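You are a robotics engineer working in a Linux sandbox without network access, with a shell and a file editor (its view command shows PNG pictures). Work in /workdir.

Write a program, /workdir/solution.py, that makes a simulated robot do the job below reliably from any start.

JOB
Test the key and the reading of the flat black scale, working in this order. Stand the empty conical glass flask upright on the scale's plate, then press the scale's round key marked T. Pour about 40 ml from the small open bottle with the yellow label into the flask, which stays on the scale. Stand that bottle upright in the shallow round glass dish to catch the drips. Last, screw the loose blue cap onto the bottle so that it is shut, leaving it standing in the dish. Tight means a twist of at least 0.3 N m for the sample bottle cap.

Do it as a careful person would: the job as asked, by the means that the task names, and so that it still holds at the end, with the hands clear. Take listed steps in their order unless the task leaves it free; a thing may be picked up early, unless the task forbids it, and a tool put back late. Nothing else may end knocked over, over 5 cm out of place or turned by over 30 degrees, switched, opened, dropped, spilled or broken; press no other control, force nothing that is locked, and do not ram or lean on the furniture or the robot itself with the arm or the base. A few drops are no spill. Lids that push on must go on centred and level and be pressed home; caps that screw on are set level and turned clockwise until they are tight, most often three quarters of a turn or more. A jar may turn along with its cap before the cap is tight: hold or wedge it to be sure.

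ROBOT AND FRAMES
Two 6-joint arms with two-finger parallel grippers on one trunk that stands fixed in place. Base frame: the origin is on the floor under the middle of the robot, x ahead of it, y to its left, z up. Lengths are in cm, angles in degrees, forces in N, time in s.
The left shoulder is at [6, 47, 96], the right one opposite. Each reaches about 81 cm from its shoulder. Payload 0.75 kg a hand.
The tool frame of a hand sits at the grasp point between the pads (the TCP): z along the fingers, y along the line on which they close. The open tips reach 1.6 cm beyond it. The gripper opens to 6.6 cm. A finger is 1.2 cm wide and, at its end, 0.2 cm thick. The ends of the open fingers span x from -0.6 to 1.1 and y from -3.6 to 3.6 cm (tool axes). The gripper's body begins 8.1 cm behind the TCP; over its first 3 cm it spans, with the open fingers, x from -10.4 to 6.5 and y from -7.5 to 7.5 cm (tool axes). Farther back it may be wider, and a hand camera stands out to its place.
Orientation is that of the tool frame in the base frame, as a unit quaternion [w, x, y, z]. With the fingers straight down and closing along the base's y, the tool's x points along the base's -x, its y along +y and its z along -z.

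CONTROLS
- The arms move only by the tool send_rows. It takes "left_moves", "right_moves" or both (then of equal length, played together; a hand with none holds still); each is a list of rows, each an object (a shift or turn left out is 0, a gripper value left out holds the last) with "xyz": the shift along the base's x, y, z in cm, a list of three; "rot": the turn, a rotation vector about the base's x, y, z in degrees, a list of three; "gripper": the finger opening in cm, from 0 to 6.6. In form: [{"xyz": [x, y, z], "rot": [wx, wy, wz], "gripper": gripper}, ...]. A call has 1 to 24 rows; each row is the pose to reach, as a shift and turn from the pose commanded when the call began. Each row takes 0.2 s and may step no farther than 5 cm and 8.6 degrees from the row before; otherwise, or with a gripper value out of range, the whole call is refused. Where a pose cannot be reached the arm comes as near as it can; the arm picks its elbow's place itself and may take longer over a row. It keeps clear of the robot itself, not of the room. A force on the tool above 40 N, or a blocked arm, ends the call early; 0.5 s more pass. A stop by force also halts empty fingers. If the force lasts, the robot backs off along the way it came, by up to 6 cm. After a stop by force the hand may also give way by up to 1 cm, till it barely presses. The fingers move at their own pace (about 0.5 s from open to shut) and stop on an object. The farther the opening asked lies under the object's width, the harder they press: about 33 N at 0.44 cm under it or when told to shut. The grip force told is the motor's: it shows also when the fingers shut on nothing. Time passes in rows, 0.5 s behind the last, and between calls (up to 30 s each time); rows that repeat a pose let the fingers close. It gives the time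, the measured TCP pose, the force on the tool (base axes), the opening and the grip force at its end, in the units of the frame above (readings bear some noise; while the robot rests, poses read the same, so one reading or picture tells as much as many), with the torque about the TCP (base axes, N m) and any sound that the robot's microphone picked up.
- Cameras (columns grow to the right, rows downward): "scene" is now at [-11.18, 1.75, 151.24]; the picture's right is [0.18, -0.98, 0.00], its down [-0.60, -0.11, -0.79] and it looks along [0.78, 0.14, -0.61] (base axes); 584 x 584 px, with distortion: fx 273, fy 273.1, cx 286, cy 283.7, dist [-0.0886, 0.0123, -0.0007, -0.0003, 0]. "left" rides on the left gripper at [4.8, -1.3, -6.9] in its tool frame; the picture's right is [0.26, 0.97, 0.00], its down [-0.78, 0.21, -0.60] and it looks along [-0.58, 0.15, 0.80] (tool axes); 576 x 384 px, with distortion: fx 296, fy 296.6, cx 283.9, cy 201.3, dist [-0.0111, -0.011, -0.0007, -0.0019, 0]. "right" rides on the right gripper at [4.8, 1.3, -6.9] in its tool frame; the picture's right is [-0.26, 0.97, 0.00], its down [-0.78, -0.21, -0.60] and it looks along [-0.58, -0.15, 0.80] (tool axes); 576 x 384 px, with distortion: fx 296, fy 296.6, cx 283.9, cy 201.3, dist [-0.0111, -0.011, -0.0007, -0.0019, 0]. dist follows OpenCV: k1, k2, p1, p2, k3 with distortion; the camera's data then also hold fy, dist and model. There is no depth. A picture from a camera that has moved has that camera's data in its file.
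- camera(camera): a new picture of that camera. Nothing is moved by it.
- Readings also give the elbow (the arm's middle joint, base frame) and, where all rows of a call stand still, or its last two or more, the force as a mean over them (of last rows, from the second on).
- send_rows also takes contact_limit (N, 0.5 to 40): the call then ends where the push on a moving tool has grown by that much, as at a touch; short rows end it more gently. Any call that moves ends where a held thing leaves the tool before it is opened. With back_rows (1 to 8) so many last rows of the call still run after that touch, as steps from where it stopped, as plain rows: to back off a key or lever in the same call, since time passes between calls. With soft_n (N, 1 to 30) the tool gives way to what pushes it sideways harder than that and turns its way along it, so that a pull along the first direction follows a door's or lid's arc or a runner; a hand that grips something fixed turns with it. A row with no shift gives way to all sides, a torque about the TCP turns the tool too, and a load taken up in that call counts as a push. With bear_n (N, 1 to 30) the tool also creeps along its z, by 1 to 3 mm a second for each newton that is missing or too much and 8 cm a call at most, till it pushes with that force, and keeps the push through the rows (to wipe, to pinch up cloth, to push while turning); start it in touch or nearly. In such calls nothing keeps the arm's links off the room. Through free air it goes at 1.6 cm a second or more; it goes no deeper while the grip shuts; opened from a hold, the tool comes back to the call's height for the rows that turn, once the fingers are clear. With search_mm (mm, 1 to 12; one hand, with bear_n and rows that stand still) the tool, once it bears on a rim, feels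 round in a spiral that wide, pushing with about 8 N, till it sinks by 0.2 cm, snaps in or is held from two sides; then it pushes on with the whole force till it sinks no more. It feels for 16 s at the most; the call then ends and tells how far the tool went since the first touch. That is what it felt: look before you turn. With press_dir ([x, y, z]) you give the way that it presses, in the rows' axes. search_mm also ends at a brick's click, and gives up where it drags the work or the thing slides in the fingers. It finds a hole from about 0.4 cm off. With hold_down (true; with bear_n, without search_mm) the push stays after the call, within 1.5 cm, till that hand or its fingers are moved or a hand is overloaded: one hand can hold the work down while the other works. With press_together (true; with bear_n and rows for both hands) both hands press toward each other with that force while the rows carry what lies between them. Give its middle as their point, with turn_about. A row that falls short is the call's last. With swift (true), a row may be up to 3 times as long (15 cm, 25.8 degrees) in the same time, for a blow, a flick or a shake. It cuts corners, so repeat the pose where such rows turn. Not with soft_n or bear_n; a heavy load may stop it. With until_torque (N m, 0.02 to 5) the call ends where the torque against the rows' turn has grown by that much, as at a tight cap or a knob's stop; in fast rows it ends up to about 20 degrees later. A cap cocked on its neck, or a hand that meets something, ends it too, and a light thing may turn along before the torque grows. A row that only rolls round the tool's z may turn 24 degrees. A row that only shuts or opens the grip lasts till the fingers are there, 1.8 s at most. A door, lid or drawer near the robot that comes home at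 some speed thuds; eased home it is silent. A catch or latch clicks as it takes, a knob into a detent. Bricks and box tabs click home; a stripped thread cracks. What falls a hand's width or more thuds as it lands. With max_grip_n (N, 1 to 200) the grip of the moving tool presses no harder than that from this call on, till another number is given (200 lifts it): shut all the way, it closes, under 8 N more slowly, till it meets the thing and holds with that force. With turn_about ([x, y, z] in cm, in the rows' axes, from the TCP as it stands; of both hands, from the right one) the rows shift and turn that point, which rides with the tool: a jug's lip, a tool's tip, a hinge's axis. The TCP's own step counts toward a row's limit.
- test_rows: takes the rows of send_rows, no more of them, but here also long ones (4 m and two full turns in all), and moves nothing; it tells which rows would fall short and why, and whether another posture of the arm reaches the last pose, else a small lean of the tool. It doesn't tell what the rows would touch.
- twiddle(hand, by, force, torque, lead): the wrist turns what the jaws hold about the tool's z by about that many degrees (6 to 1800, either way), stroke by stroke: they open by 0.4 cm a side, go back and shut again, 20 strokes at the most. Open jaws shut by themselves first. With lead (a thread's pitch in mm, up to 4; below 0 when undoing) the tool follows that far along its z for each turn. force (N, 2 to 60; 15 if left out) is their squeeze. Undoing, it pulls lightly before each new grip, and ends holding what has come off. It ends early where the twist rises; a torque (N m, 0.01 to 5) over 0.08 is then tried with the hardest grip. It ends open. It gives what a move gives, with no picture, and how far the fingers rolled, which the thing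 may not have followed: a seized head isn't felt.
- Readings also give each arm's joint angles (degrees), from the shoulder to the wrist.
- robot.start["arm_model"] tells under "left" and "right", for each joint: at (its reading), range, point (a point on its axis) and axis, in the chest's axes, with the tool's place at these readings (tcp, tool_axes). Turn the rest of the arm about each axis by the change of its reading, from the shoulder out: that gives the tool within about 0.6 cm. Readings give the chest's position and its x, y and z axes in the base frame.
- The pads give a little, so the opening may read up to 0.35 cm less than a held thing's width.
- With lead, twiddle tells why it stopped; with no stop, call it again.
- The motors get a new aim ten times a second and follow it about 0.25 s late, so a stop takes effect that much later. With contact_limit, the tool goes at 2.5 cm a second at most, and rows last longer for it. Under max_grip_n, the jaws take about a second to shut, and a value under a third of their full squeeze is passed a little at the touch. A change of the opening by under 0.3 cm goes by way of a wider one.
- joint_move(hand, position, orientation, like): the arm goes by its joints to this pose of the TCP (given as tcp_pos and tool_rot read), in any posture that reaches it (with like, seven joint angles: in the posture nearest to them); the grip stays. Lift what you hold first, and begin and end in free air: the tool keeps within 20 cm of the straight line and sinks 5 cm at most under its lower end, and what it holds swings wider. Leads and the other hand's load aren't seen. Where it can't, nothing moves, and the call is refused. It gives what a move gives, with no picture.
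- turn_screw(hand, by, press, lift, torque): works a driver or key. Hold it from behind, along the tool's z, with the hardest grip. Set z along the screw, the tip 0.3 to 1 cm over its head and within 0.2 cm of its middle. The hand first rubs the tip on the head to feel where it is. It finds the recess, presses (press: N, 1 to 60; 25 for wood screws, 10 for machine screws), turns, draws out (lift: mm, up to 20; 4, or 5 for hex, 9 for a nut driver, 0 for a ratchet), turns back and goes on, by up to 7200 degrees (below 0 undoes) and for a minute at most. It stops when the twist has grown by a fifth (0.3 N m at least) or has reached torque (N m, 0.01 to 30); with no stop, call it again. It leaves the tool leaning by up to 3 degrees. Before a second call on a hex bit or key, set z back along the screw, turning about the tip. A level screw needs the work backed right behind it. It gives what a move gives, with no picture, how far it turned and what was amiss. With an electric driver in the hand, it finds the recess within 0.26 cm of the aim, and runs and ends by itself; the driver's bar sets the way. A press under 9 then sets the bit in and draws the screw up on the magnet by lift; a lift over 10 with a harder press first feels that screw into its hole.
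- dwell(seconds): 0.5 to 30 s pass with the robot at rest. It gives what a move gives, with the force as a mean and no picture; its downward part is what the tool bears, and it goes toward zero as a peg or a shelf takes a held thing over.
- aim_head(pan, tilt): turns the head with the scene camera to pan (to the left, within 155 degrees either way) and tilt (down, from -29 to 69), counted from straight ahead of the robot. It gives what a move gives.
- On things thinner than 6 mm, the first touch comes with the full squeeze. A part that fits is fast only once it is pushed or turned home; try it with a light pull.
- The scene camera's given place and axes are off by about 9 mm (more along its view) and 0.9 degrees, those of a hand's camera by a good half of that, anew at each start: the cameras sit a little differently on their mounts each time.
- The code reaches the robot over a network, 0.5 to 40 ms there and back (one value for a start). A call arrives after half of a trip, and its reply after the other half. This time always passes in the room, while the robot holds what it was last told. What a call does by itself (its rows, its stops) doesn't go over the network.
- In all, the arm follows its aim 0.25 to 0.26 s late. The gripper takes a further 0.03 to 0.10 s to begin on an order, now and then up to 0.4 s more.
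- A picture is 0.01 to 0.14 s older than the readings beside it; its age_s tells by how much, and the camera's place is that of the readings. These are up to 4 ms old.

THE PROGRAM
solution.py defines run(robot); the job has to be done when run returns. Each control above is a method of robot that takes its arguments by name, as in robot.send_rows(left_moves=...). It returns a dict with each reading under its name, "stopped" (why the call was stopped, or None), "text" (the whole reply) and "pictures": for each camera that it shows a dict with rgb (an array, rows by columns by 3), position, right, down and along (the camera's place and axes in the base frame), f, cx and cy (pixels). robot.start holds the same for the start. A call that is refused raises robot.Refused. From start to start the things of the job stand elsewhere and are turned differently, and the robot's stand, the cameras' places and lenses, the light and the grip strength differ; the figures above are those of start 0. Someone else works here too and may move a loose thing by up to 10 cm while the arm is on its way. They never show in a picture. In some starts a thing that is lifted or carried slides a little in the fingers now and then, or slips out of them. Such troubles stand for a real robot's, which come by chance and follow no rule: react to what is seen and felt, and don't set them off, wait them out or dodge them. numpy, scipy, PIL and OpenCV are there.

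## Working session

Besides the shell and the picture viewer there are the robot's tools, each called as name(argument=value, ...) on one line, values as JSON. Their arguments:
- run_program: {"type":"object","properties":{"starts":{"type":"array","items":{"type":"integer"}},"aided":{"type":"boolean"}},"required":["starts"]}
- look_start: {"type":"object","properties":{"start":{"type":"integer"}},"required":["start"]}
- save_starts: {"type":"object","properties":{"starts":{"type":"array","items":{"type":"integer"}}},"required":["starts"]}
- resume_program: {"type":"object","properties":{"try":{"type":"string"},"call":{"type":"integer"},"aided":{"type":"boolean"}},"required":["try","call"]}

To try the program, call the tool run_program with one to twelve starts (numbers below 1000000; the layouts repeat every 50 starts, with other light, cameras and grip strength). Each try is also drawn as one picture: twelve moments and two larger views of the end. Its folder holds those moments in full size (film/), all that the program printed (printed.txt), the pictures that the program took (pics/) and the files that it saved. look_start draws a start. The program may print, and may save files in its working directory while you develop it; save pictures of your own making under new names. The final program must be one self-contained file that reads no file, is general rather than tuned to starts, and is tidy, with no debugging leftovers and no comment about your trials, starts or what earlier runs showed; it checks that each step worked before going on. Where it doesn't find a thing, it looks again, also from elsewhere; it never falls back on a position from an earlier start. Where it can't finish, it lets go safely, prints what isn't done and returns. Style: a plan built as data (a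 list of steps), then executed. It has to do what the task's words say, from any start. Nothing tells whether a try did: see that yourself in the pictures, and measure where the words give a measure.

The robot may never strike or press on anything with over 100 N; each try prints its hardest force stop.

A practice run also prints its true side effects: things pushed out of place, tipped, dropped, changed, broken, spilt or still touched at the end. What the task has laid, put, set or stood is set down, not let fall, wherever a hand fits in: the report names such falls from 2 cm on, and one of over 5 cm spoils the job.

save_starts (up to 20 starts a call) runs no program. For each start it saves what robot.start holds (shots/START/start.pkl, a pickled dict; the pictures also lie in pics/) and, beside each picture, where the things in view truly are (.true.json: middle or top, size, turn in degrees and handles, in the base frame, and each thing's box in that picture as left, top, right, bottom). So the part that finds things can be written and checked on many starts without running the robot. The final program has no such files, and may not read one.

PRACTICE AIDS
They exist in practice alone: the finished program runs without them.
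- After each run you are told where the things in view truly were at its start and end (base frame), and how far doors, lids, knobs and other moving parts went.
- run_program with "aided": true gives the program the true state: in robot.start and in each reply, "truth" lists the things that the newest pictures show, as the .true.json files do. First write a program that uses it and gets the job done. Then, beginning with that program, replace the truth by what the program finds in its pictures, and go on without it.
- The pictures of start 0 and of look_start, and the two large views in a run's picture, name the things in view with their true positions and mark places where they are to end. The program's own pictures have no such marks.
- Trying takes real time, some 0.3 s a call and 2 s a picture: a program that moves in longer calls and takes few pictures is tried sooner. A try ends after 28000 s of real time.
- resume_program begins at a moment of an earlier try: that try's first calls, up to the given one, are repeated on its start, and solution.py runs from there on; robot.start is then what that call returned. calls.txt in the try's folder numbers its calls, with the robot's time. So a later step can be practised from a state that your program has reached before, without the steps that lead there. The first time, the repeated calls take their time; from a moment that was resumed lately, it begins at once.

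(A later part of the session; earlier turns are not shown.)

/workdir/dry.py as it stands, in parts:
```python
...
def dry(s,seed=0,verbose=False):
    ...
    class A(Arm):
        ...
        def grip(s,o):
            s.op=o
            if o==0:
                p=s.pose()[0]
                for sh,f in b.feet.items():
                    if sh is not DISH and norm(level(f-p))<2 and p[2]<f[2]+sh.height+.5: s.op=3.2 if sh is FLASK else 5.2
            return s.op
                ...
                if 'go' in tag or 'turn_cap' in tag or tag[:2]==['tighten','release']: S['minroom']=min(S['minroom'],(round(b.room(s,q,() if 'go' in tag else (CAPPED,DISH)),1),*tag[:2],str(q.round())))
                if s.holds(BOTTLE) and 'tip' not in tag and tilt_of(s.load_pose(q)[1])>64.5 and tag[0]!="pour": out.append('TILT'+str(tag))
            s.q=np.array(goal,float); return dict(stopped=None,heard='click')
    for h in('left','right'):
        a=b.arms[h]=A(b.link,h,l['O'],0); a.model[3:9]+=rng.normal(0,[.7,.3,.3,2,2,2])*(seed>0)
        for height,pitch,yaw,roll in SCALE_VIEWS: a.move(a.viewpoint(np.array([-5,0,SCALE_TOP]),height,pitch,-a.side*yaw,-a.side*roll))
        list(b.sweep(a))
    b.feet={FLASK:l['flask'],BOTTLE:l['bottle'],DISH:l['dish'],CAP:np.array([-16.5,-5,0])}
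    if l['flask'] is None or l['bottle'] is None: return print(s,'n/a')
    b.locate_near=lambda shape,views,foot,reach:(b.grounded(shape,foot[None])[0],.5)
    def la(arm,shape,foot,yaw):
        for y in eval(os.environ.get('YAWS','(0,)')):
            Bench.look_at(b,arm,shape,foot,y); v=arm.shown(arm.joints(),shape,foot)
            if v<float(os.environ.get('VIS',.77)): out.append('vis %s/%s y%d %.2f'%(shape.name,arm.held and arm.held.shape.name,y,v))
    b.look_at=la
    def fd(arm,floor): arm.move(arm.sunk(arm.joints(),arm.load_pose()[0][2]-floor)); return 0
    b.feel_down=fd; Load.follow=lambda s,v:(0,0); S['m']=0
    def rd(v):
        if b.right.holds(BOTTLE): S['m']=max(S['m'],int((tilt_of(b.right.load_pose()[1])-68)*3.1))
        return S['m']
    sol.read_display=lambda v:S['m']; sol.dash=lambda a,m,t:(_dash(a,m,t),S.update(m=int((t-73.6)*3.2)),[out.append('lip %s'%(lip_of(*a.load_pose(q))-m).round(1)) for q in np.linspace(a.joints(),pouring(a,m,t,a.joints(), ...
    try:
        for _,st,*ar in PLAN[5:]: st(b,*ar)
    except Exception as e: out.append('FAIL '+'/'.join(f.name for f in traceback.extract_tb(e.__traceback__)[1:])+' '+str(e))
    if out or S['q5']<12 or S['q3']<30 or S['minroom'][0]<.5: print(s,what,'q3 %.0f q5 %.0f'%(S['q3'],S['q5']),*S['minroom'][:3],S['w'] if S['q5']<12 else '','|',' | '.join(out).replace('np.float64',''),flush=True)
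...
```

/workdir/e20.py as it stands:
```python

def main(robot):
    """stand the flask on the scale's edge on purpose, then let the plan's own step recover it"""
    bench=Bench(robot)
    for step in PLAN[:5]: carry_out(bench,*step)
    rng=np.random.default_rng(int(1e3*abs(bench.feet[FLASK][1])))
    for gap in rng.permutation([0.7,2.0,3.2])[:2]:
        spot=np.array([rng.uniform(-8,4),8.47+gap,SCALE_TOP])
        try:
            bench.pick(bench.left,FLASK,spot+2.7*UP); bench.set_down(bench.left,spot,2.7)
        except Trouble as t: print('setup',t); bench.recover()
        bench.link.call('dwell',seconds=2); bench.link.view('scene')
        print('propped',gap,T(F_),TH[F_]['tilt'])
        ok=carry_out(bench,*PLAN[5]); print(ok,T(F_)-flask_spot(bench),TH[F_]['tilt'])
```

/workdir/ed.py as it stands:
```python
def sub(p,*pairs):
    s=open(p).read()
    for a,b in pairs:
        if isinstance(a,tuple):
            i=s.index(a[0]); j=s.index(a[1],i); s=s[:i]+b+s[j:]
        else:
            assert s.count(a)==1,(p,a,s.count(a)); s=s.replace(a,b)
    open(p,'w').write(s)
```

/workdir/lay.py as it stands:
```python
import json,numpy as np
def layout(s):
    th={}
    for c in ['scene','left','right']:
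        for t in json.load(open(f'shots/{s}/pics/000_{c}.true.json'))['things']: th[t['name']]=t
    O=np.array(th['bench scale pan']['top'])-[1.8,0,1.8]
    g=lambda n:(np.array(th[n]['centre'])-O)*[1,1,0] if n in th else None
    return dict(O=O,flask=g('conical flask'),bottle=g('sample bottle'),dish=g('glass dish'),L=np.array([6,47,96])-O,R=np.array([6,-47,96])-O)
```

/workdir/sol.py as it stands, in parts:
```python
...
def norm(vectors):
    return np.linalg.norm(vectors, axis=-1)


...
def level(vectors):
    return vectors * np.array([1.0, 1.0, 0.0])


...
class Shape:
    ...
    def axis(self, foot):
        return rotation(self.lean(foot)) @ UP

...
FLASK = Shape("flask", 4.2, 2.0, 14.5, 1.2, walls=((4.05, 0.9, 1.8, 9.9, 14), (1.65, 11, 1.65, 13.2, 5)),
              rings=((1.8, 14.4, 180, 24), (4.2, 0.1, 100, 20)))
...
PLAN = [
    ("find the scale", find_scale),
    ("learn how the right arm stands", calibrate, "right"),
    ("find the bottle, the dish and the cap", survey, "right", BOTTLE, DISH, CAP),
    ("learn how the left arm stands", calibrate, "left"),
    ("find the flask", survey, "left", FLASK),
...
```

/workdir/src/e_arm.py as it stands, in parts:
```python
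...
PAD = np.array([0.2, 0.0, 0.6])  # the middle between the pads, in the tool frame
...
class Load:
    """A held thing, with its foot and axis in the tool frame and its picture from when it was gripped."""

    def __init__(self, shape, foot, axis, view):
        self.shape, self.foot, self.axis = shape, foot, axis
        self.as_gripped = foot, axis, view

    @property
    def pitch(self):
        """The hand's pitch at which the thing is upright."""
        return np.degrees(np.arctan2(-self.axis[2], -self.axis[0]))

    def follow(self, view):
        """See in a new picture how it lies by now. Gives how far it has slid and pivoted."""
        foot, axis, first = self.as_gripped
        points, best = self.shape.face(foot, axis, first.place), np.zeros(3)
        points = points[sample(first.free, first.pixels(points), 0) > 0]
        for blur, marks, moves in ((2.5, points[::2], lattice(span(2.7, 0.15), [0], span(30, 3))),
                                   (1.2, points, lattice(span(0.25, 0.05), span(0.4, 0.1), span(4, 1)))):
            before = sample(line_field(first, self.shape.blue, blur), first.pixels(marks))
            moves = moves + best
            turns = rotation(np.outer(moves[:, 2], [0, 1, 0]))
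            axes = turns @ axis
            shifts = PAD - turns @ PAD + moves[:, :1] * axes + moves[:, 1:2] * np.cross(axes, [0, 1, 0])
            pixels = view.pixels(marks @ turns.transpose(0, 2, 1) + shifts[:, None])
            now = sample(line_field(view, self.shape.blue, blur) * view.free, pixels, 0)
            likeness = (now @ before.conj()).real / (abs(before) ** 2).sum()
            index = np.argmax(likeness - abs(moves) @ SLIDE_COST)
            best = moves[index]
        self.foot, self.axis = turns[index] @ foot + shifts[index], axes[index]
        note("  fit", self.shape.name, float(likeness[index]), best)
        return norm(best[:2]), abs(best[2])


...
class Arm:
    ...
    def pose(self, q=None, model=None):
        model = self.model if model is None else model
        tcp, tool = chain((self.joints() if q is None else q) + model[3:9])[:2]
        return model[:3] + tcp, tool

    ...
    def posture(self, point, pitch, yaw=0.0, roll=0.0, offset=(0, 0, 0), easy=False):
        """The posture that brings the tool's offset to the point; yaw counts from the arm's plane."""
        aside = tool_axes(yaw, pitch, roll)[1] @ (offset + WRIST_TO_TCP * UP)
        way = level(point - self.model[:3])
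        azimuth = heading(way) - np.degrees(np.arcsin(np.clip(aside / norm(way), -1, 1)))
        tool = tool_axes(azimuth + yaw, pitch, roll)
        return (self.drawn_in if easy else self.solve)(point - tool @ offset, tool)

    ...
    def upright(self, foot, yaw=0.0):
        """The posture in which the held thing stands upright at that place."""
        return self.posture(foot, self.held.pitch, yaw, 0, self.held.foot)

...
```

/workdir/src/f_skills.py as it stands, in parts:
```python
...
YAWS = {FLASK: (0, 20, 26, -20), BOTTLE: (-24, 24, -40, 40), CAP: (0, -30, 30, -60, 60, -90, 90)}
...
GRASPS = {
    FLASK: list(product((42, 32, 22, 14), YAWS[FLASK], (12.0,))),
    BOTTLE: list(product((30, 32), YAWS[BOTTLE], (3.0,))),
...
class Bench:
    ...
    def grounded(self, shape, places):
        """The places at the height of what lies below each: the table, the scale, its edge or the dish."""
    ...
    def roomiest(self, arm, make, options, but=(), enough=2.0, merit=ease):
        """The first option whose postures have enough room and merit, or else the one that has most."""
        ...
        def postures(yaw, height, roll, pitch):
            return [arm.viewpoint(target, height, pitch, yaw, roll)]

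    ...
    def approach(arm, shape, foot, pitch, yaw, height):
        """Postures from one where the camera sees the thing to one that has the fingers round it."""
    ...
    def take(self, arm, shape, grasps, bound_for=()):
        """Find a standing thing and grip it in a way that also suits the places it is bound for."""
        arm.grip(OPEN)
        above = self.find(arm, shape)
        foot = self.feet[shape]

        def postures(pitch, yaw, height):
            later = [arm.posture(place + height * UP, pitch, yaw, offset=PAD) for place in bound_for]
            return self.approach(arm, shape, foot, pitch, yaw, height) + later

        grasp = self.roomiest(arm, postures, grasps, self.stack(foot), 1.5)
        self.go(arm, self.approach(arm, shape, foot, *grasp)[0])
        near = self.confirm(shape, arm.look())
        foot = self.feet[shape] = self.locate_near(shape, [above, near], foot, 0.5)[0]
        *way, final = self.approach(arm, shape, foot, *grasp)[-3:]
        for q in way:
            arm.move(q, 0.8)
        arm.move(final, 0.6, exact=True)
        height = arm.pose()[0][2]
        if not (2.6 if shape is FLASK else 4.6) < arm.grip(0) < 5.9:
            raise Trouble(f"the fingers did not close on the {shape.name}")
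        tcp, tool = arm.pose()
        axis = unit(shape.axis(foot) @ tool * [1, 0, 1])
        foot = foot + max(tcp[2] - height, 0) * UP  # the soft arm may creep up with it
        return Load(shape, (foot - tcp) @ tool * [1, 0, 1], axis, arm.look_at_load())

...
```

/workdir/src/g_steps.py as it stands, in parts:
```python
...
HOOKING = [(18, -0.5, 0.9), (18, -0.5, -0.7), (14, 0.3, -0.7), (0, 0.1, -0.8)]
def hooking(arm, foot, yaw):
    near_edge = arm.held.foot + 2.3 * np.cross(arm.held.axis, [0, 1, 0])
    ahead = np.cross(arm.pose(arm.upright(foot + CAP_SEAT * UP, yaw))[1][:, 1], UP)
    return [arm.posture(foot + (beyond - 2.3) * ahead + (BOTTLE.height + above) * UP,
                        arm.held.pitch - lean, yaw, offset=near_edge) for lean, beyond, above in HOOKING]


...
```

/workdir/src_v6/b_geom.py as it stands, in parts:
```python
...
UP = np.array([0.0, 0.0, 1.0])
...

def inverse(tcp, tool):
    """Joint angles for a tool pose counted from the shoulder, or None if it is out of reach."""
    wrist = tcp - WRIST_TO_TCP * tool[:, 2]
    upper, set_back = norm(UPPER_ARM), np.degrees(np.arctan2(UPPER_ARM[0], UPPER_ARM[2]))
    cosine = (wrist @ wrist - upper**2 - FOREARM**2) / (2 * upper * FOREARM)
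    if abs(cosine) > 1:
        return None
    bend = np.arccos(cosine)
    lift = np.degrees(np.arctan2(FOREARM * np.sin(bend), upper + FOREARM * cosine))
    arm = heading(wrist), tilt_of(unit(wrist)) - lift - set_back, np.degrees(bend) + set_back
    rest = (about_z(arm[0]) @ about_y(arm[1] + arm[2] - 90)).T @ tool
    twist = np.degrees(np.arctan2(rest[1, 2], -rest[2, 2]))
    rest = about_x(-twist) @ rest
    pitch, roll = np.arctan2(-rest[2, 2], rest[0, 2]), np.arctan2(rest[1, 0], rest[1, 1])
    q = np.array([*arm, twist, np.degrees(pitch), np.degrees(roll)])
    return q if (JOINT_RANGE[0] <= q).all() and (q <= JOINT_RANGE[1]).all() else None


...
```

```bash
cd /workdir; python3 - <<'E'
from ed import sub
sub('src/f_skills.py',
(('        def postures(pitch, yaw, height):','        grasp = self.roomiest(arm, postures, grasps'),
'''        def postures(pitch, yaw, height):
            way = self.approach(arm, shape, foot, pitch, yaw, height)
            later = upright_pitch(shape.axis(foot) @ arm.pose(way[-1])[1])
            return way + [arm.posture(place + height * UP, later, yaw, offset=PAD) for place in bound_for]

'''),
('product((42, 32, 22, 14), YAWS[FLASK]','product((42, 32, 22, 14, 53), YAWS[FLASK]'))
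sub('src/e_arm.py',
(('    @property\n    def pitch(self):','    def follow('),''),
('self.posture(foot, self.held.pitch, yaw','self.posture(foot, upright_pitch(self.held.axis), yaw'))
sub('src/g_steps.py',('arm.held.pitch - lean, yaw, offset=near_edge) for lean, beyond, above in HOOKING]','upright_pitch(arm.held.axis) - lean, yaw, offset=near_edge) for lean, beyond, above in HOOKING]'))
sub('src/b_geom.py',('def inverse(tcp, tool):','''def upright_pitch(axis):
    """The hand's pitch at which an axis in the tool frame is upright."""
    return np.degrees(np.arctan2(-axis[2], -axis[0]))


def inverse(tcp, tool):'''))
sub('dry.py',("""    if l['flask'] is None""","""    if os.environ.get('LEAN'): b.feet[FLASK]=b.grounded(FLASK,np.array([[rng.uniform(-9,6),8.47+rng.uniform(1,3.6),0]]))[0]; what+=' f%s'%b.feet[FLASK].round(1)
    if l['flask'] is None"""),("for _,st,*ar in PLAN[5:]","for _,st,*ar in PLAN[5:6 if os.environ.get('LEAN') else None]"))
E
grep -n "\.pitch" src/*.py; ./build.sh devtail.py; for s in 1 2 3; do LEAN=1 N=TROUBLE python3 dry.py 0:50 $s | cut -c1-260; done
```

```text
6  b[ -0.3 -20.9] d[-12.7 -31.3] f[-4.6  9.6  1.3] q3 65 q5 21 5.3 stand_flask pick  | FAIL stand_flask/pick/take the fingers did not close on the flask
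0  b[ -4.3 -27.8] d[-15.4 -20.2] f[ 0.4 11.   1.1] q3 65 q5 23 5.1 stand_flask pick  | FAIL stand_flask/pick/take the fingers did not close on the flask
10  b[  6.5 -23.5] d[-14.5 -19.4] f[-8.  11.1  1.1] q3 65 q5 25 5.4 stand_flask pick  | FAIL stand_flask/pick/take the fingers did not close on the flask
2  b[  1.3 -22.5] d[-16.9 -20.5] f[ 2.7 10.9  1.1] q3 65 q5 23 5.0 stand_flask pick  | FAIL stand_flask/pick/take the fingers did not close on the flask
8  b[  3.5 -25.5] d[-13.3 -15.9] f[-2.8  9.8  1.3] q3 65 q5 22 5.5 stand_flask pick  | FAIL stand_flask/pick/take the fingers did not close on the flask
4  b[  0.9 -22.6] d[-12.3 -20.3] f[ 2.3 11.6  1. ] q3 65 q5 21 5.3 stand_flask pick  | FAIL stand_flask/pick/take the fingers did not close on the flask
14  b[ -1.  -21.5] d[-12.5 -17.9] f[-0.6  9.9  1.3] q3 65 q5 23 5.5 stand_flask pick  | FAIL stand_flask/pick/take the fingers did not close on the flask
12  b[  3.7 -29.6] d[-12.2 -27.6] f[ 5.5 11.5  1. ] q3 65 q5 22 7.5 stand_flask pick  | FAIL stand_flask/pick/take the fingers did not close on the flask
7  b[  4.9 -22.5] d[-16.4 -15.3] f[-8.4  9.7  1.3] q3 65 q5 26 5.5 stand_flask pick  | FAIL stand_flask/pick/take the fingers did not close on the flask
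11  b[  1.8 -14.6] d[-16.9 -23.7] f[-7.8 10.6  1.2] q3 65 q5 22 5.4 stand_flask pick  | FAIL stand_flask/pick/take the fingers did not close on the flask
3  b[  6.5 -28.8] d[-15.4 -30.1] f[-2.4 12.   1. ] q3 65 q5 20 5.0 stand_flask pick  | FAIL stand_flask/pick/take the fingers did not close on the flask
1  b[  2.8 -23.6] d[-13.4 -16.6] f[-1.9  9.6  1.4] q3 65 q5 25 7.4 stand_flask pick  | FAIL stand_flask/pick/take the fingers did not close on the flask
5  b[  6.5 -23. ] d[ -8.3 -17.9] f[-6.  10.2  1.2] q3 65 q5 23 5.2 stand_flask pick  | FAIL stand_flask/pick/take the fingers did not close on the flask
9  b[  5. -19.] d[-11.9 -25.2] f[ 2.4 11.5  1. ] q3 65 q5 19 5.3 stand_flask pick  | FAIL stand_flask/pick/take the fingers did not close on the flask
15  b[ -2.1 -28.7] d[-11.3 -22.7] f[-2.1  9.8  1.3] q3 65 q5 24 6.6 stand_flask pick  | FAIL stand_flask/pick/take the fingers did not close on the flask
13  b[  1.2 -16.9] d[ -4.5 -26.2] f[-4.7  9.9  1.3] q3 65 q5 22 5.5 stand_flask pick  | FAIL stand_flask/pick/take the fingers did not close on the flask
16  b[  1.7 -28.4] d[ -7.4 -23.4] f[ 5.3 11.9  1. ] q3 65 q5 22 6.3 stand_flask pick  | FAIL stand_flask/pick/take the fingers did not close on the flask
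18  b[  6.6 -22.9] d[-15.7 -15.1] f[ 1.2 10.6  1.2] q3 65 q5 23 5.2 stand_flask pick  | FAIL stand_flask/pick/take the fingers did not close on the flask
24  b[  3.7 -14.6] d[ -9.8 -32.4] f[ 5.8 10.1  1.2] q3 65 q5 23 5.1 stand_flask pick  | FAIL stand_flask/pick/take the fingers did not close on the flask
20  b[  5.8 -26.3] d[-10.6 -19.5] f[-3.8 10.   1.3] q3 65 q5 21 5.2 stand_flask pick  | FAIL stand_flask/pick/take the fingers did not close on the flask
26  b[  3.7 -24.2] d[ -8.4 -15.1] f[-1.8  9.9  1.3] q3 65 q5 25 5.3 stand_flask pick  | FAIL stand_flask/pick/take the fingers did not close on the flask
22  b[  5.8 -25.8] d[-10.4 -30.5] f[0.5 9.8 1.3] q3 65 q5 23 5.3 stand_flask pick  | FAIL stand_flask/pick/take the fingers did not close on the flask
28  b[  5.9 -14. ] d[-17.9 -21.8] f[ 3.3 11.3  1. ] q3 65 q5 21 5.0 stand_flask pick  | FAIL stand_flask/pick/take the fingers did not close on the flask
30  b[  4.2 -13.2] d[ -7.9 -22.2] f[1.5 9.9 1.3] q3 65 q5 21 6.1 stand_flask pick  | FAIL stand_flask/pick/take the fingers did not close on the flask
17  b[  1.2 -24.5] d[-15.2 -28.7] f[-9.  11.8  1. ] q3 65 q5 25 5.2 stand_flask pick  | FAIL stand_flask/pick/take the fingers did not close on the flask
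25  b[  2.3 -19.4] d[-11.4 -18.2] f[-5.7 11.5  1. ] q3 65 q5 21 5.5 stand_flask pick  | FAIL stand_flask/pick/take the fingers did not close on the flask
19  b[  4.8 -15.1] d[ -8.5 -29.8] f[-6.  11.2  1.1] q3 65 q5 26 6.8 stand_flask pick  | FAIL stand_flask/pick/take the fingers did not close on the flask
21  b[  6.7 -15.2] d[-14.8 -23.5] f[ 5.2 10.6  1.2] q3 64 q5 19 5.8 stand_flask pick  | FAIL stand_flask/pick/take the fingers did not close on the flask
23  b[  2.2 -29.3] d[-17.1 -19.5] f[ 3.4 10.   1.3] q3 65 q5 22 5.3 stand_flask pick  | FAIL stand_flask/pick/take the fingers did not close on the flask
27  b[ -7.1 -14.7] d[  1.  -26.3] f[ 5.2 10.6  1.2] q3 65 q5 27 5.0 stand_flask pick  | FAIL stand_flask/pick/take the fingers did not close on the flask
31  b[  2.2 -24.5] d[-16.8 -29.3] f[1.8 9.8 1.3] q3 65 q5 23 5.0 stand_flask pick  | FAIL stand_flask/pick/take the fingers did not close on the flask
29  b[ -4.8 -15.5] d[-10.5 -31.8] f[-8.3 11.1  1.1] q3 65 q5 21 5.3 stand_flask pick  | FAIL stand_flask/pick/take the fingers did not close on the flask
32  b[  2.1 -29.2] d[-14.9 -19.4] f[-5.9 12.   0.9] q3 65 q5 22 5.0 stand_flask pick  | FAIL stand_flask/pick/take the fingers did not close on the flask
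34  b[ -6.3 -16. ] d[ -5.8 -31.6] f[-8.4 10.3  1.2] q3 65 q5 20 5.5 stand_flask pick  | FAIL stand_flask/pick/take the fingers did not close on the flask
40  b[  6.7 -17.3] d[ -9.  -19.5] f[-8.5 10.5  1.2] q3 65 q5 26 5.5 stand_flask pick  | FAIL stand_flask/pick/take the fingers did not close on the flask
38  b[ -3.  -19.8] d[-18.1 -26.9] f[-6.  10.4  1.2] q3 66 q5 22 5.5 stand_flask pick  | FAIL stand_flask/pick/take the fingers did not close on the flask
36  b[  6.8 -22. ] d[ -8.5 -20.1] f[-7.  10.8  1.1] q3 65 q5 23 5.2 stand_flask pick  | FAIL stand_flask/pick/take the fingers did not close on the flask
44  b[  4.  -31.2] d[ -5.4 -28.1] f[-6.5  9.6  1.3] q3 65 q5 19 5.5 stand_flask pick  | FAIL stand_flask/pick/take the fingers did not close on the flask
42  b[  6.7 -21.7] d[-11.7 -26.5] f[-5.7 11.1  1.1] q3 65 q5 25 6.4 stand_flask pick  | FAIL stand_flask/pick/take the fingers did not close on the flask
46  b[  2.7 -28.6] d[-11.8 -25.2] f[-7.4 10.7  1.1] q3 65 q5 25 7.0 stand_flask pick  | FAIL stand_flask/pick/take the fingers did not close on the flask
33  b[ -9.3 -13.8] d[ -6.1 -23.7] f[-5.8 11.1  1.1] q3 65 q5 20 5.1 stand_flask pick  | FAIL stand_flask/pick/take the fingers did not close on the flask
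35  b[  6.  -24.6] d[ -7.1 -25.9] f[-7.3 11.8  1. ] q3 65 q5 21 7.0 stand_flask pick  | FAIL stand_flask/pick/take the fingers did not close on the flask
39  b[  3.9 -14.4] d[ -0.5 -28.2] f[-7.  12.   0.9] q3 65 q5 22 5.0 stand_flask pick  | FAIL stand_flask/pick/take the fingers did not close on the flask
37  b[  3.9 -22.8] d[-11.9 -24.6] f[ 2.8 10.8  1.1] q3 65 q5 22 7.3 stand_flask pick  | FAIL stand_flask/pick/take the fingers did not close on the flask
41  b[  2.7 -25.9] d[  0.4 -14.4] f[ 3.2 11.1  1.1] q3 65 q5 23 5.0 stand_flask pick  | FAIL stand_flask/pick/take the fingers did not close on the flask
43  b[  5.4 -27.3] d[-13.6 -15.4] f[-4.3 11.4  1. ] q3 65 q5 26 5.0 stand_flask pick  | FAIL stand_flask/pick/take the fingers did not close on the flask
47  b[  2.6 -21.4] d[ -9.6 -25.1] f[-9.   9.6  1.3] q3 65 q5 24 5.5 stand_flask pick  | FAIL stand_flask/pick/take the fingers did not close on the flask
45  b[  6.5 -17.1] d[-17.2 -26.6] f[-4.7 11.1  1.1] q3 65 q5 20 5.2 stand_flask pick  | FAIL stand_flask/pick/take the fingers did not close on the flask
48  b[  0.  -26.7] d[-14.3 -24.8] f[ 5.9 10.3  1.2] q3 64 q5 20 8.3 stand_flask pick  | FAIL stand_flask/pick/take the fingers did not close on the flask
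49  b[ -1.7 -27.4] d[-12.4 -15.7] f[ 5.3 11.4  1. ] q3 65 q5 30 4.0 stand_flask pick  | FAIL stand_flask/pick/take the fingers did not close on the flask
0  b[ -4.3 -27.8] d[-15.4 -20.2] f[-8.3 11.8  1. ] q3 65 q5 22 5.1 stand_flask pick  | FAIL stand_flask/pick/take the fingers did not close on the flask
4  b[  0.9 -22.6] d[-12.3 -20.3] f[-7.4 10.   1.3] q3 64 q5 19 5.5 stand_flask pick  | FAIL stand_flask/pick/take the fingers did not close on the flask
6  b[ -0.3 -20.9] d[-12.7 -31.3] f[4.4 9.7 1.3] q3 65 q5 26 5.0 stand_flask pick  | FAIL stand_flask/pick/take the fingers did not close on the flask
12  b[  3.7 -29.6] d[-12.2 -27.6] f[-0.1 10.9  1.1] q3 65 q5 21 6.3 stand_flask pick  | FAIL stand_flask/pick/take the fingers did not close on the flask
10  b[  6.5 -23.5] d[-14.5 -19.4] f[ 4.1 11.3  1. ] q3 65 q5 25 5.0 stand_flask pick  | FAIL stand_flask/pick/take the fingers did not close on the flask
8  b[  3.5 -25.5] d[-13.3 -15.9] f[-8.3 10.1  1.2] q3 65 q5 24 5.5 stand_flask pick  | FAIL stand_flask/pick/take the fingers did not close on the flask
2  b[  1.3 -22.5] d[-16.9 -20.5] f[-1.1 10.4  1.2] q3 65 q5 23 5.2 stand_flask pick  | FAIL stand_flask/pick/take the fingers did not close on the flask
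14  b[ -1.  -21.5] d[-12.5 -17.9] f[ 4.8 11.2  1.1] q3 65 q5 23 5.3 stand_flask pick  | FAIL stand_flask/pick/take the fingers did not close on the flask
5  b[  6.5 -23. ] d[ -8.3 -17.9] f[-2.2 11.7  1. ] q3 65 q5 22 4.7 stand_flask pick  | FAIL stand_flask/pick/take the fingers did not close on the flask
7  b[  4.9 -22.5] d[-16.4 -15.3] f[ 0.  10.9  1.1] q3 65 q5 26 5.0 stand_flask pick  | FAIL stand_flask/pick/take the fingers did not close on the flask
11  b[  1.8 -14.6] d[-16.9 -23.7] f[-1.1 11.2  1.1] q3 65 q5 23 5.0 stand_flask pick  | FAIL stand_flask/pick/take the fingers did not close on the flask
3  b[  6.5 -28.8] d[-15.4 -30.1] f[ 2.1 11.7  1. ] q3 65 q5 25 5.0 stand_flask pick  | FAIL stand_flask/pick/take the fingers did not close on the flask
1  b[  2.8 -23.6] d[-13.4 -16.6] f[-6.7  9.5  1.4] q3 65 q5 23 7.7 stand_flask pick  | room left [14. 20. 12.] 0.7 | FAIL stand_flask/pick/take the fingers did not close on the flask
13  b[  1.2 -16.9] d[ -4.5 -26.2] f[-4.3 10.5  1.2] q3 65 q5 19 5.5 stand_flask pick  | FAIL stand_flask/pick/take the fingers did not close on the flask
9  b[  5. -19.] d[-11.9 -25.2] f[-8.3 10.3  1.2] q3 65 q5 19 5.5 stand_flask pick  | FAIL stand_flask/pick/take the fingers did not close on the flask
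15  b[ -2.1 -28.7] d[-11.3 -22.7] f[ 5.3 11.5  1. ] q3 65 q5 23 7.3 stand_flask pick  | FAIL stand_flask/pick/take the fingers did not close on the flask
18  b[  6.6 -22.9] d[-15.7 -15.1] f[-3.5 11.8  1. ] q3 65 q5 22 5.1 stand_flask pick  | FAIL stand_flask/pick/take the fingers did not close on the flask
24  b[  3.7 -14.6] d[ -9.8 -32.4] f[-4.9 10.8  1.1] q3 65 q5 22 5.4 stand_flask pick  | FAIL stand_flask/pick/take the fingers did not close on the flask
20  b[  5.8 -26.3] d[-10.6 -19.5] f[ 3.5 10.3  1.2] q3 65 q5 19 5.1 stand_flask pick  | FAIL stand_flask/pick/take the fingers did not close on the flask
26  b[  3.7 -24.2] d[ -8.4 -15.1] f[ 2.  10.   1.3] q3 65 q5 25 5.1 stand_flask pick  | FAIL stand_flask/pick/take the fingers did not close on the flask
22  b[  5.8 -25.8] d[-10.4 -30.5] f[-3.5  9.7  1.3] q3 65 q5 20 5.5 stand_flask pick  | FAIL stand_flask/pick/take the fingers did not close on the flask
16  b[  1.7 -28.4] d[ -7.4 -23.4] f[ 1.1 11.1  1.1] q3 65 q5 22 6.6 stand_flask pick  | FAIL stand_flask/pick/take the fingers did not close on the flask
28  b[  5.9 -14. ] d[-17.9 -21.8] f[-0.4  9.5  1.4] q3 65 q5 20 5.5 stand_flask pick  | FAIL stand_flask/pick/take the fingers did not close on the flask
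30  b[  4.2 -13.2] d[ -7.9 -22.2] f[ 2.2 10.5  1.2] q3 65 q5 22 5.9 stand_flask pick  | FAIL stand_flask/pick/take the fingers did not close on the flask
29  b[ -4.8 -15.5] d[-10.5 -31.8] f[ 5.1 11.9  1. ] q3 65 q5 26 4.7 stand_flask pick  | FAIL stand_flask/pick/take the fingers did not close on the flask
27  b[ -7.1 -14.7] d[  1.  -26.3] f[-2.2 10.3  1.2] q3 65 q5 24 5.3 stand_flask pick  | FAIL stand_flask/pick/take the fingers did not close on the flask
19  b[  4.8 -15.1] d[ -8.5 -29.8] f[-1.9 11.7  1. ] q3 65 q5 27 6.6 stand_flask pick  | FAIL stand_flask/pick/take the fingers did not close on the flask
17  b[  1.2 -24.5] d[-15.2 -28.7] f[ 3.9 11.4  1. ] q3 65 q5 20 4.7 stand_flask pick  | FAIL stand_flask/pick/take the fingers did not close on the flask
23  b[  2.2 -29.3] d[-17.1 -19.5] f[ 5.5 10.8  1.1] q3 65 q5 23 5.0 stand_flask pick  | FAIL stand_flask/pick/take the fingers did not close on the flask
25  b[  2.3 -19.4] d[-11.4 -18.2] f[-5.1 10.8  1.1] q3 65 q5 20 5.5 stand_flask pick  | FAIL stand_flask/pick/take the fingers did not close on the flask
21  b[  6.7 -15.2] d[-14.8 -23.5] f[-4.7 10.   1.3] q3 65 q5 22 5.5 stand_flask pick  | FAIL stand_flask/pick/take the fingers did not close on the flask
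31  b[  2.2 -24.5] d[-16.8 -29.3] f[-5.9 10.1  1.2] q3 65 q5 20 5.4 stand_flask pick  | FAIL stand_flask/pick/take the fingers did not close on the flask
34  b[ -6.3 -16. ] d[ -5.8 -31.6] f[-6.4 11.1  1.1] q3 65 q5 19 5.5 stand_flask pick  | FAIL stand_flask/pick/take the fingers did not close on the flask
40  b[  6.7 -17.3] d[ -9.  -19.5] f[ 4.8 11.3  1. ] q3 65 q5 26 5.2 stand_flask pick  | FAIL stand_flask/pick/take the fingers did not close on the flask
32  b[  2.1 -29.2] d[-14.9 -19.4] f[-4.1 11.1  1.1] q3 65 q5 24 5.2 stand_flask pick  | FAIL stand_flask/pick/take the fingers did not close on the flask
36  b[  6.8 -22. ] d[ -8.5 -20.1] f[-5.7 10.1  1.2] q3 65 q5 20 5.4 stand_flask pick  | FAIL stand_flask/pick/take the fingers did not close on the flask
38  b[ -3.  -19.8] d[-18.1 -26.9] f[ 5.9 11.4  1. ] q3 65 q5 26 5.2 stand_flask pick  | FAIL stand_flask/pick/take the fingers did not close on the flask
42  b[  6.7 -21.7] d[-11.7 -26.5] f[4.  9.8 1.3] q3 65 q5 25 7.0 stand_flask pick  | FAIL stand_flask/pick/take the fingers did not close on the flask
44  b[  4.  -31.2] d[ -5.4 -28.1] f[-3.  11.5  1. ] q3 65 q5 23 4.9 stand_flask pick  | FAIL stand_flask/pick/take the fingers did not close on the flask
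46  b[  2.7 -28.6] d[-11.8 -25.2] f[4.4 9.6 1.3] q3 65 q5 21 6.8 stand_flask pick  | FAIL stand_flask/pick/take the fingers did not close on the flask
33  b[ -9.3 -13.8] d[ -6.1 -23.7] f[ 2.8 10.7  1.1] q3 66 q5 24 4.9 stand_flask pick  | FAIL stand_flask/pick/take the fingers did not close on the flask
39  b[  3.9 -14.4] d[ -0.5 -28.2] f[-7.6 10.7  1.1] q3 65 q5 23 5.3 stand_flask pick  | FAIL stand_flask/pick/take the fingers did not close on the flask
41  b[  2.7 -25.9] d[  0.4 -14.4] f[ 0.1 11.5  1. ] q3 65 q5 22 5.0 stand_flask pick  | FAIL stand_flask/pick/take the fingers did not close on the flask
37  b[  3.9 -22.8] d[-11.9 -24.6] f[-8.1 10.2  1.2] q3 65 q5 23 6.3 stand_flask pick  | FAIL stand_flask/pick/take the fingers did not close on the flask
35  b[  6.  -24.6] d[ -7.1 -25.9] f[ 2.6 10.8  1.1] q3 65 q5 26 6.9 stand_flask pick  | FAIL stand_flask/pick/take the fingers did not close on the flask
43  b[  5.4 -27.3] d[-13.6 -15.4] f[ 1.4 11.9  1. ] q3 65 q5 21 4.7 stand_flask pick  | FAIL stand_flask/pick/take the fingers did not close on the flask
45  b[  6.5 -17.1] d[-17.2 -26.6] f[2.3 9.9 1.3] q3 65 q5 21 5.2 stand_flask pick  | FAIL stand_flask/pick/take the fingers did not close on the flask
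47  b[  2.6 -21.4] d[ -9.6 -25.1] f[ 3.4 11.7  1. ] q3 65 q5 22 4.6 stand_flask pick  | FAIL stand_flask/pick/take the fingers did not close on the flask
48  b[  0.  -26.7] d[-14.3 -24.8] f[-3.6  9.5  1.4] q3 65 q5 24 6.7 stand_flask pick  | FAIL stand_flask/pick/take the fingers did not close on the flask
49  b[ -1.7 -27.4] d[-12.4 -15.7] f[-5.8 10.8  1.1] q3 65 q5 22 5.1 stand_flask pick  | FAIL stand_flask/pick/take the fingers did not close on the flask
0  b[ -4.3 -27.8] d[-15.4 -20.2] f[ 4.6 11.9  1. ] q3 65 q5 32 3.9 stand_flask pick  | FAIL stand_flask/pick/take the fingers did not close on the flask
2  b[  1.3 -22.5] d[-16.9 -20.5] f[-4.3  9.8  1.3] q3 64 q5 21 5.3 stand_flask pick  | FAIL stand_flask/pick/take the fingers did not close on the flask
8  b[  3.5 -25.5] d[-13.3 -15.9] f[ 4.7 10.6  1.1] q3 65 q5 26 5.3 stand_flask pick  | FAIL stand_flask/pick/take the fingers did not close on the flask
4  b[  0.9 -22.6] d[-12.3 -20.3] f[-3.8  9.6  1.3] q3 65 q5 21 5.5 stand_flask pick  | FAIL stand_flask/pick/take the fingers did not close on the flask
6  b[ -0.3 -20.9] d[-12.7 -31.3] f[-2.8  9.8  1.3] q3 65 q5 19 5.2 stand_flask pick  | FAIL stand_flask/pick/take the fingers did not close on the flask
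10  b[  6.5 -23.5] d[-14.5 -19.4] f[-0.4 10.3  1.2] q3 65 q5 23 5.4 stand_flask pick  | FAIL stand_flask/pick/take the fingers did not close on the flask
12  b[  3.7 -29.6] d[-12.2 -27.6] f[-1.9 10.3  1.2] q3 65 q5 25 6.4 stand_flask pick  | FAIL stand_flask/pick/take the fingers did not close on the flask
14  b[ -1.  -21.5] d[-12.5 -17.9] f[ 2.1 11.6  1. ] q3 65 q5 21 5.3 stand_flask pick  | FAIL stand_flask/pick/take the fingers did not close on the flask
1  b[  2.8 -23.6] d[-13.4 -16.6] f[ 5.8 11.2  1.1] q3 65 q5 22 6.7 stand_flask pick  | FAIL stand_flask/pick/take the fingers did not close on the flask
3  b[  6.5 -28.8] d[-15.4 -30.1] f[ 4.8 10.9  1.1] q3 65 q5 26 5.0 stand_flask pick  | FAIL stand_flask/pick/take the fingers did not close on the flask
5  b[  6.5 -23. ] d[ -8.3 -17.9] f[-5.   9.5  1.4] q3 65 q5 22 5.3 stand_flask pick  | FAIL stand_flask/pick/take the fingers did not close on the flask
9  b[  5. -19.] d[-11.9 -25.2] f[ 5.1 11.1  1.1] q3 65 q5 27 5.3 stand_flask pick  | FAIL stand_flask/pick/take the fingers did not close on the flask
7  b[  4.9 -22.5] d[-16.4 -15.3] f[-2.2  9.7  1.3] q3 65 q5 26 5.3 stand_flask pick  | FAIL stand_flask/pick/take the fingers did not close on the flask
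11  b[  1.8 -14.6] d[-16.9 -23.7] f[-4.3 11.2  1.1] q3 65 q5 24 5.1 stand_flask pick  | FAIL stand_flask/pick/take the fingers did not close on the flask
13  b[  1.2 -16.9] d[ -4.5 -26.2] f[-0.5 12.   1. ] q3 65 q5 25 5.4 stand_flask pick  | FAIL stand_flask/pick/take the fingers did not close on the flask
15  b[ -2.1 -28.7] d[-11.3 -22.7] f[ 3.7 10.1  1.2] q3 65 q5 23 6.9 stand_flask pick  | FAIL stand_flask/pick/take the fingers did not close on the flask
16  b[  1.7 -28.4] d[ -7.4 -23.4] f[-5.4 12.   1. ] q3 66 q5 24 6.6 stand_flask pick  | FAIL stand_flask/pick/take the fingers did not close on the flask
18  b[  6.6 -22.9] d[-15.7 -15.1] f[-4.8 11.5  1. ] q3 65 q5 20 5.2 stand_flask pick  | FAIL stand_flask/pick/take the fingers did not close on the flask
24  b[  3.7 -14.6] d[ -9.8 -32.4] f[ 0.  10.9  1.1] q3 64 q5 26 5.2 stand_flask pick  | FAIL stand_flask/pick/take the fingers did not close on the flask
26  b[  3.7 -24.2] d[ -8.4 -15.1] f[-0.6 11.7  1. ] q3 65 q5 24 4.8 stand_flask pick  | FAIL stand_flask/pick/take the fingers did not close on the flask
20  b[  5.8 -26.3] d[-10.6 -19.5] f[ 3.6 10.   1.3] q3 65 q5 21 5.1 stand_flask pick  | FAIL stand_flask/pick/take the fingers did not close on the flask
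22  b[  5.8 -25.8] d[-10.4 -30.5] f[ 3.2 11.2  1.1] q3 65 q5 25 5.0 stand_flask pick  | FAIL stand_flask/pick/take the fingers did not close on the flask
28  b[  5.9 -14. ] d[-17.9 -21.8] f[ 2.4 10.7  1.1] q3 65 q5 21 5.2 stand_flask pick  | FAIL stand_flask/pick/take the fingers did not close on the flask
30  b[  4.2 -13.2] d[ -7.9 -22.2] f[-2.7 10.9  1.1] q3 65 q5 23 5.5 stand_flask pick  | FAIL stand_flask/pick/take the fingers did not close on the flask
17  b[  1.2 -24.5] d[-15.2 -28.7] f[-5.8 11.1  1.1] q3 65 q5 22 5.1 stand_flask pick  | FAIL stand_flask/pick/take the fingers did not close on the flask
27  b[ -7.1 -14.7] d[  1.  -26.3] f[ 4.2 11.7  1. ] q3 65 q5 27 4.0 stand_flask pick  | FAIL stand_flask/pick/take the fingers did not close on the flask
23  b[  2.2 -29.3] d[-17.1 -19.5] f[-6.   9.6  1.3] q3 64 q5 21 5.5 stand_flask pick  | FAIL stand_flask/pick/take the fingers did not close on the flask
19  b[  4.8 -15.1] d[ -8.5 -29.8] f[ 5.4 10.   1.3] q3 65 q5 24 7.0 stand_flask pick  | FAIL stand_flask/pick/take the fingers did not close on the flask
25  b[  2.3 -19.4] d[-11.4 -18.2] f[-7.8 10.   1.3] q3 65 q5 23 5.5 stand_flask pick  | FAIL stand_flask/pick/take the fingers did not close on the flask
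21  b[  6.7 -15.2] d[-14.8 -23.5] f[ 2.6 10.5  1.2] q3 65 q5 22 5.9 stand_flask pick  | FAIL stand_flask/pick/take the fingers did not close on the flask
29  b[ -4.8 -15.5] d[-10.5 -31.8] f[ 4.  11.4  1. ] q3 65 q5 29 4.8 stand_flask pick  | FAIL stand_flask/pick/take the fingers did not close on the flask
31  b[  2.2 -24.5] d[-16.8 -29.3] f[ 3.8 11.   1.1] q3 65 q5 25 5.0 stand_flask pick  | FAIL stand_flask/pick/take the fingers did not close on the flask
32  b[  2.1 -29.2] d[-14.9 -19.4] f[-0.3 10.9  1.1] q3 64 q5 22 5.1 stand_flask pick  | FAIL stand_flask/pick/take the fingers did not close on the flask
36  b[  6.8 -22. ] d[ -8.5 -20.1] f[ 2.5 11.1  1.1] q3 65 q5 24 5.0 stand_flask pick  | FAIL stand_flask/pick/take the fingers did not close on the flask
40  b[  6.7 -17.3] d[ -9.  -19.5] f[ 5.6 10.5  1.2] q3 65 q5 28 5.3 stand_flask pick  | FAIL stand_flask/pick/take the fingers did not close on the flask
34  b[ -6.3 -16. ] d[ -5.8 -31.6] f[-5.9 11.4  1. ] q3 65 q5 22 5.5 stand_flask pick  | FAIL stand_flask/pick/take the fingers did not close on the flask
38  b[ -3.  -19.8] d[-18.1 -26.9] f[-8.4 10.8  1.1] q3 65 q5 22 5.5 stand_flask pick  | FAIL stand_flask/pick/take the fingers did not close on the flask
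42  b[  6.7 -21.7] d[-11.7 -26.5] f[-5.4 11.3  1. ] q3 65 q5 29 6.4 stand_flask pick  | FAIL stand_flask/pick/take the fingers did not close on the flask
44  b[  4.  -31.2] d[ -5.4 -28.1] f[-4.4 10.8  1.1] q3 65 q5 20 5.2 stand_flask pick  | FAIL stand_flask/pick/take the fingers did not close on the flask
46  b[  2.7 -28.6] d[-11.8 -25.2] f[ 1.  10.   1.3] q3 65 q5 21 6.8 stand_flask pick  | FAIL stand_flask/pick/take the fingers did not close on the flask
33  b[ -9.3 -13.8] d[ -6.1 -23.7] f[-1.  11.4  1. ] q3 66 q5 22 4.9 stand_flask pick  | FAIL stand_flask/pick/take the fingers did not close on the flask
43  b[  5.4 -27.3] d[-13.6 -15.4] f[-3.9  9.8  1.3] q3 65 q5 25 5.4 stand_flask pick  | FAIL stand_flask/pick/take the fingers did not close on the flask
39  b[  3.9 -14.4] d[ -0.5 -28.2] f[ 3.6 11.8  1. ] q3 65 q5 29 4.8 stand_flask pick  | FAIL stand_flask/pick/take the fingers did not close on the flask
37  b[  3.9 -22.8] d[-11.9 -24.6] f[-8.4 10.2  1.2] q3 65 q5 21 6.3 stand_flask pick  | FAIL stand_flask/pick/take the fingers did not close on the flask
41  b[  2.7 -25.9] d[  0.4 -14.4] f[-3.3 11.7  1. ] q3 65 q5 22 4.9 stand_flask pick  | FAIL stand_flask/pick/take the fingers did not close on the flask
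35  b[  6.  -24.6] d[ -7.1 -25.9] f[ 0.3 10.8  1.1] q3 65 q5 21 7.0 stand_flask pick  | FAIL stand_flask/pick/take the fingers did not close on the flask
47  b[  2.6 -21.4] d[ -9.6 -25.1] f[ 5.6 12.   1. ] q3 65 q5 26 4.5 stand_flask pick  | FAIL stand_flask/pick/take the fingers did not close on the flask
45  b[  6.5 -17.1] d[-17.2 -26.6] f[-3.  10.5  1.2] q3 65 q5 20 5.3 stand_flask pick  | FAIL stand_flask/pick/take the fingers did not close on the flask
48  b[  0.  -26.7] d[-14.3 -24.8] f[ 5.2 11.1  1.1] q3 65 q5 21 7.7 stand_flask pick  | FAIL stand_flask/pick/take the fingers did not close on the flask
49  b[ -1.7 -27.4] d[-12.4 -15.7] f[ 0.2 11.5  1. ] q3 65 q5 22 5.0 stand_flask pick  | FAIL stand_flask/pick/take the fingers did not close on the flask
```

```bash
cd /workdir; python3 - <<'E'
from ed import sub
sub('dry.py',("norm(level(f-p))<2 and","norm(level(f+12*sh.axis(f)-p))<2 and"))
E
for s in 1 2 3; do LEAN=1 N=TROUBLE python3 dry.py 0:50 $s | cut -c1-220 | head -6; done; echo full;  N=TROUBLE python3 dry.py 0:50 3 | cut -c1-220 | head -8
```

```text
1  b[  2.8 -23.6] d[-13.4 -16.6] f[-6.7  9.5  1.4] q3 44 q5 18 2.7 stand_flask set_down  | room left [14. 20. 12.] 0.7
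full
```

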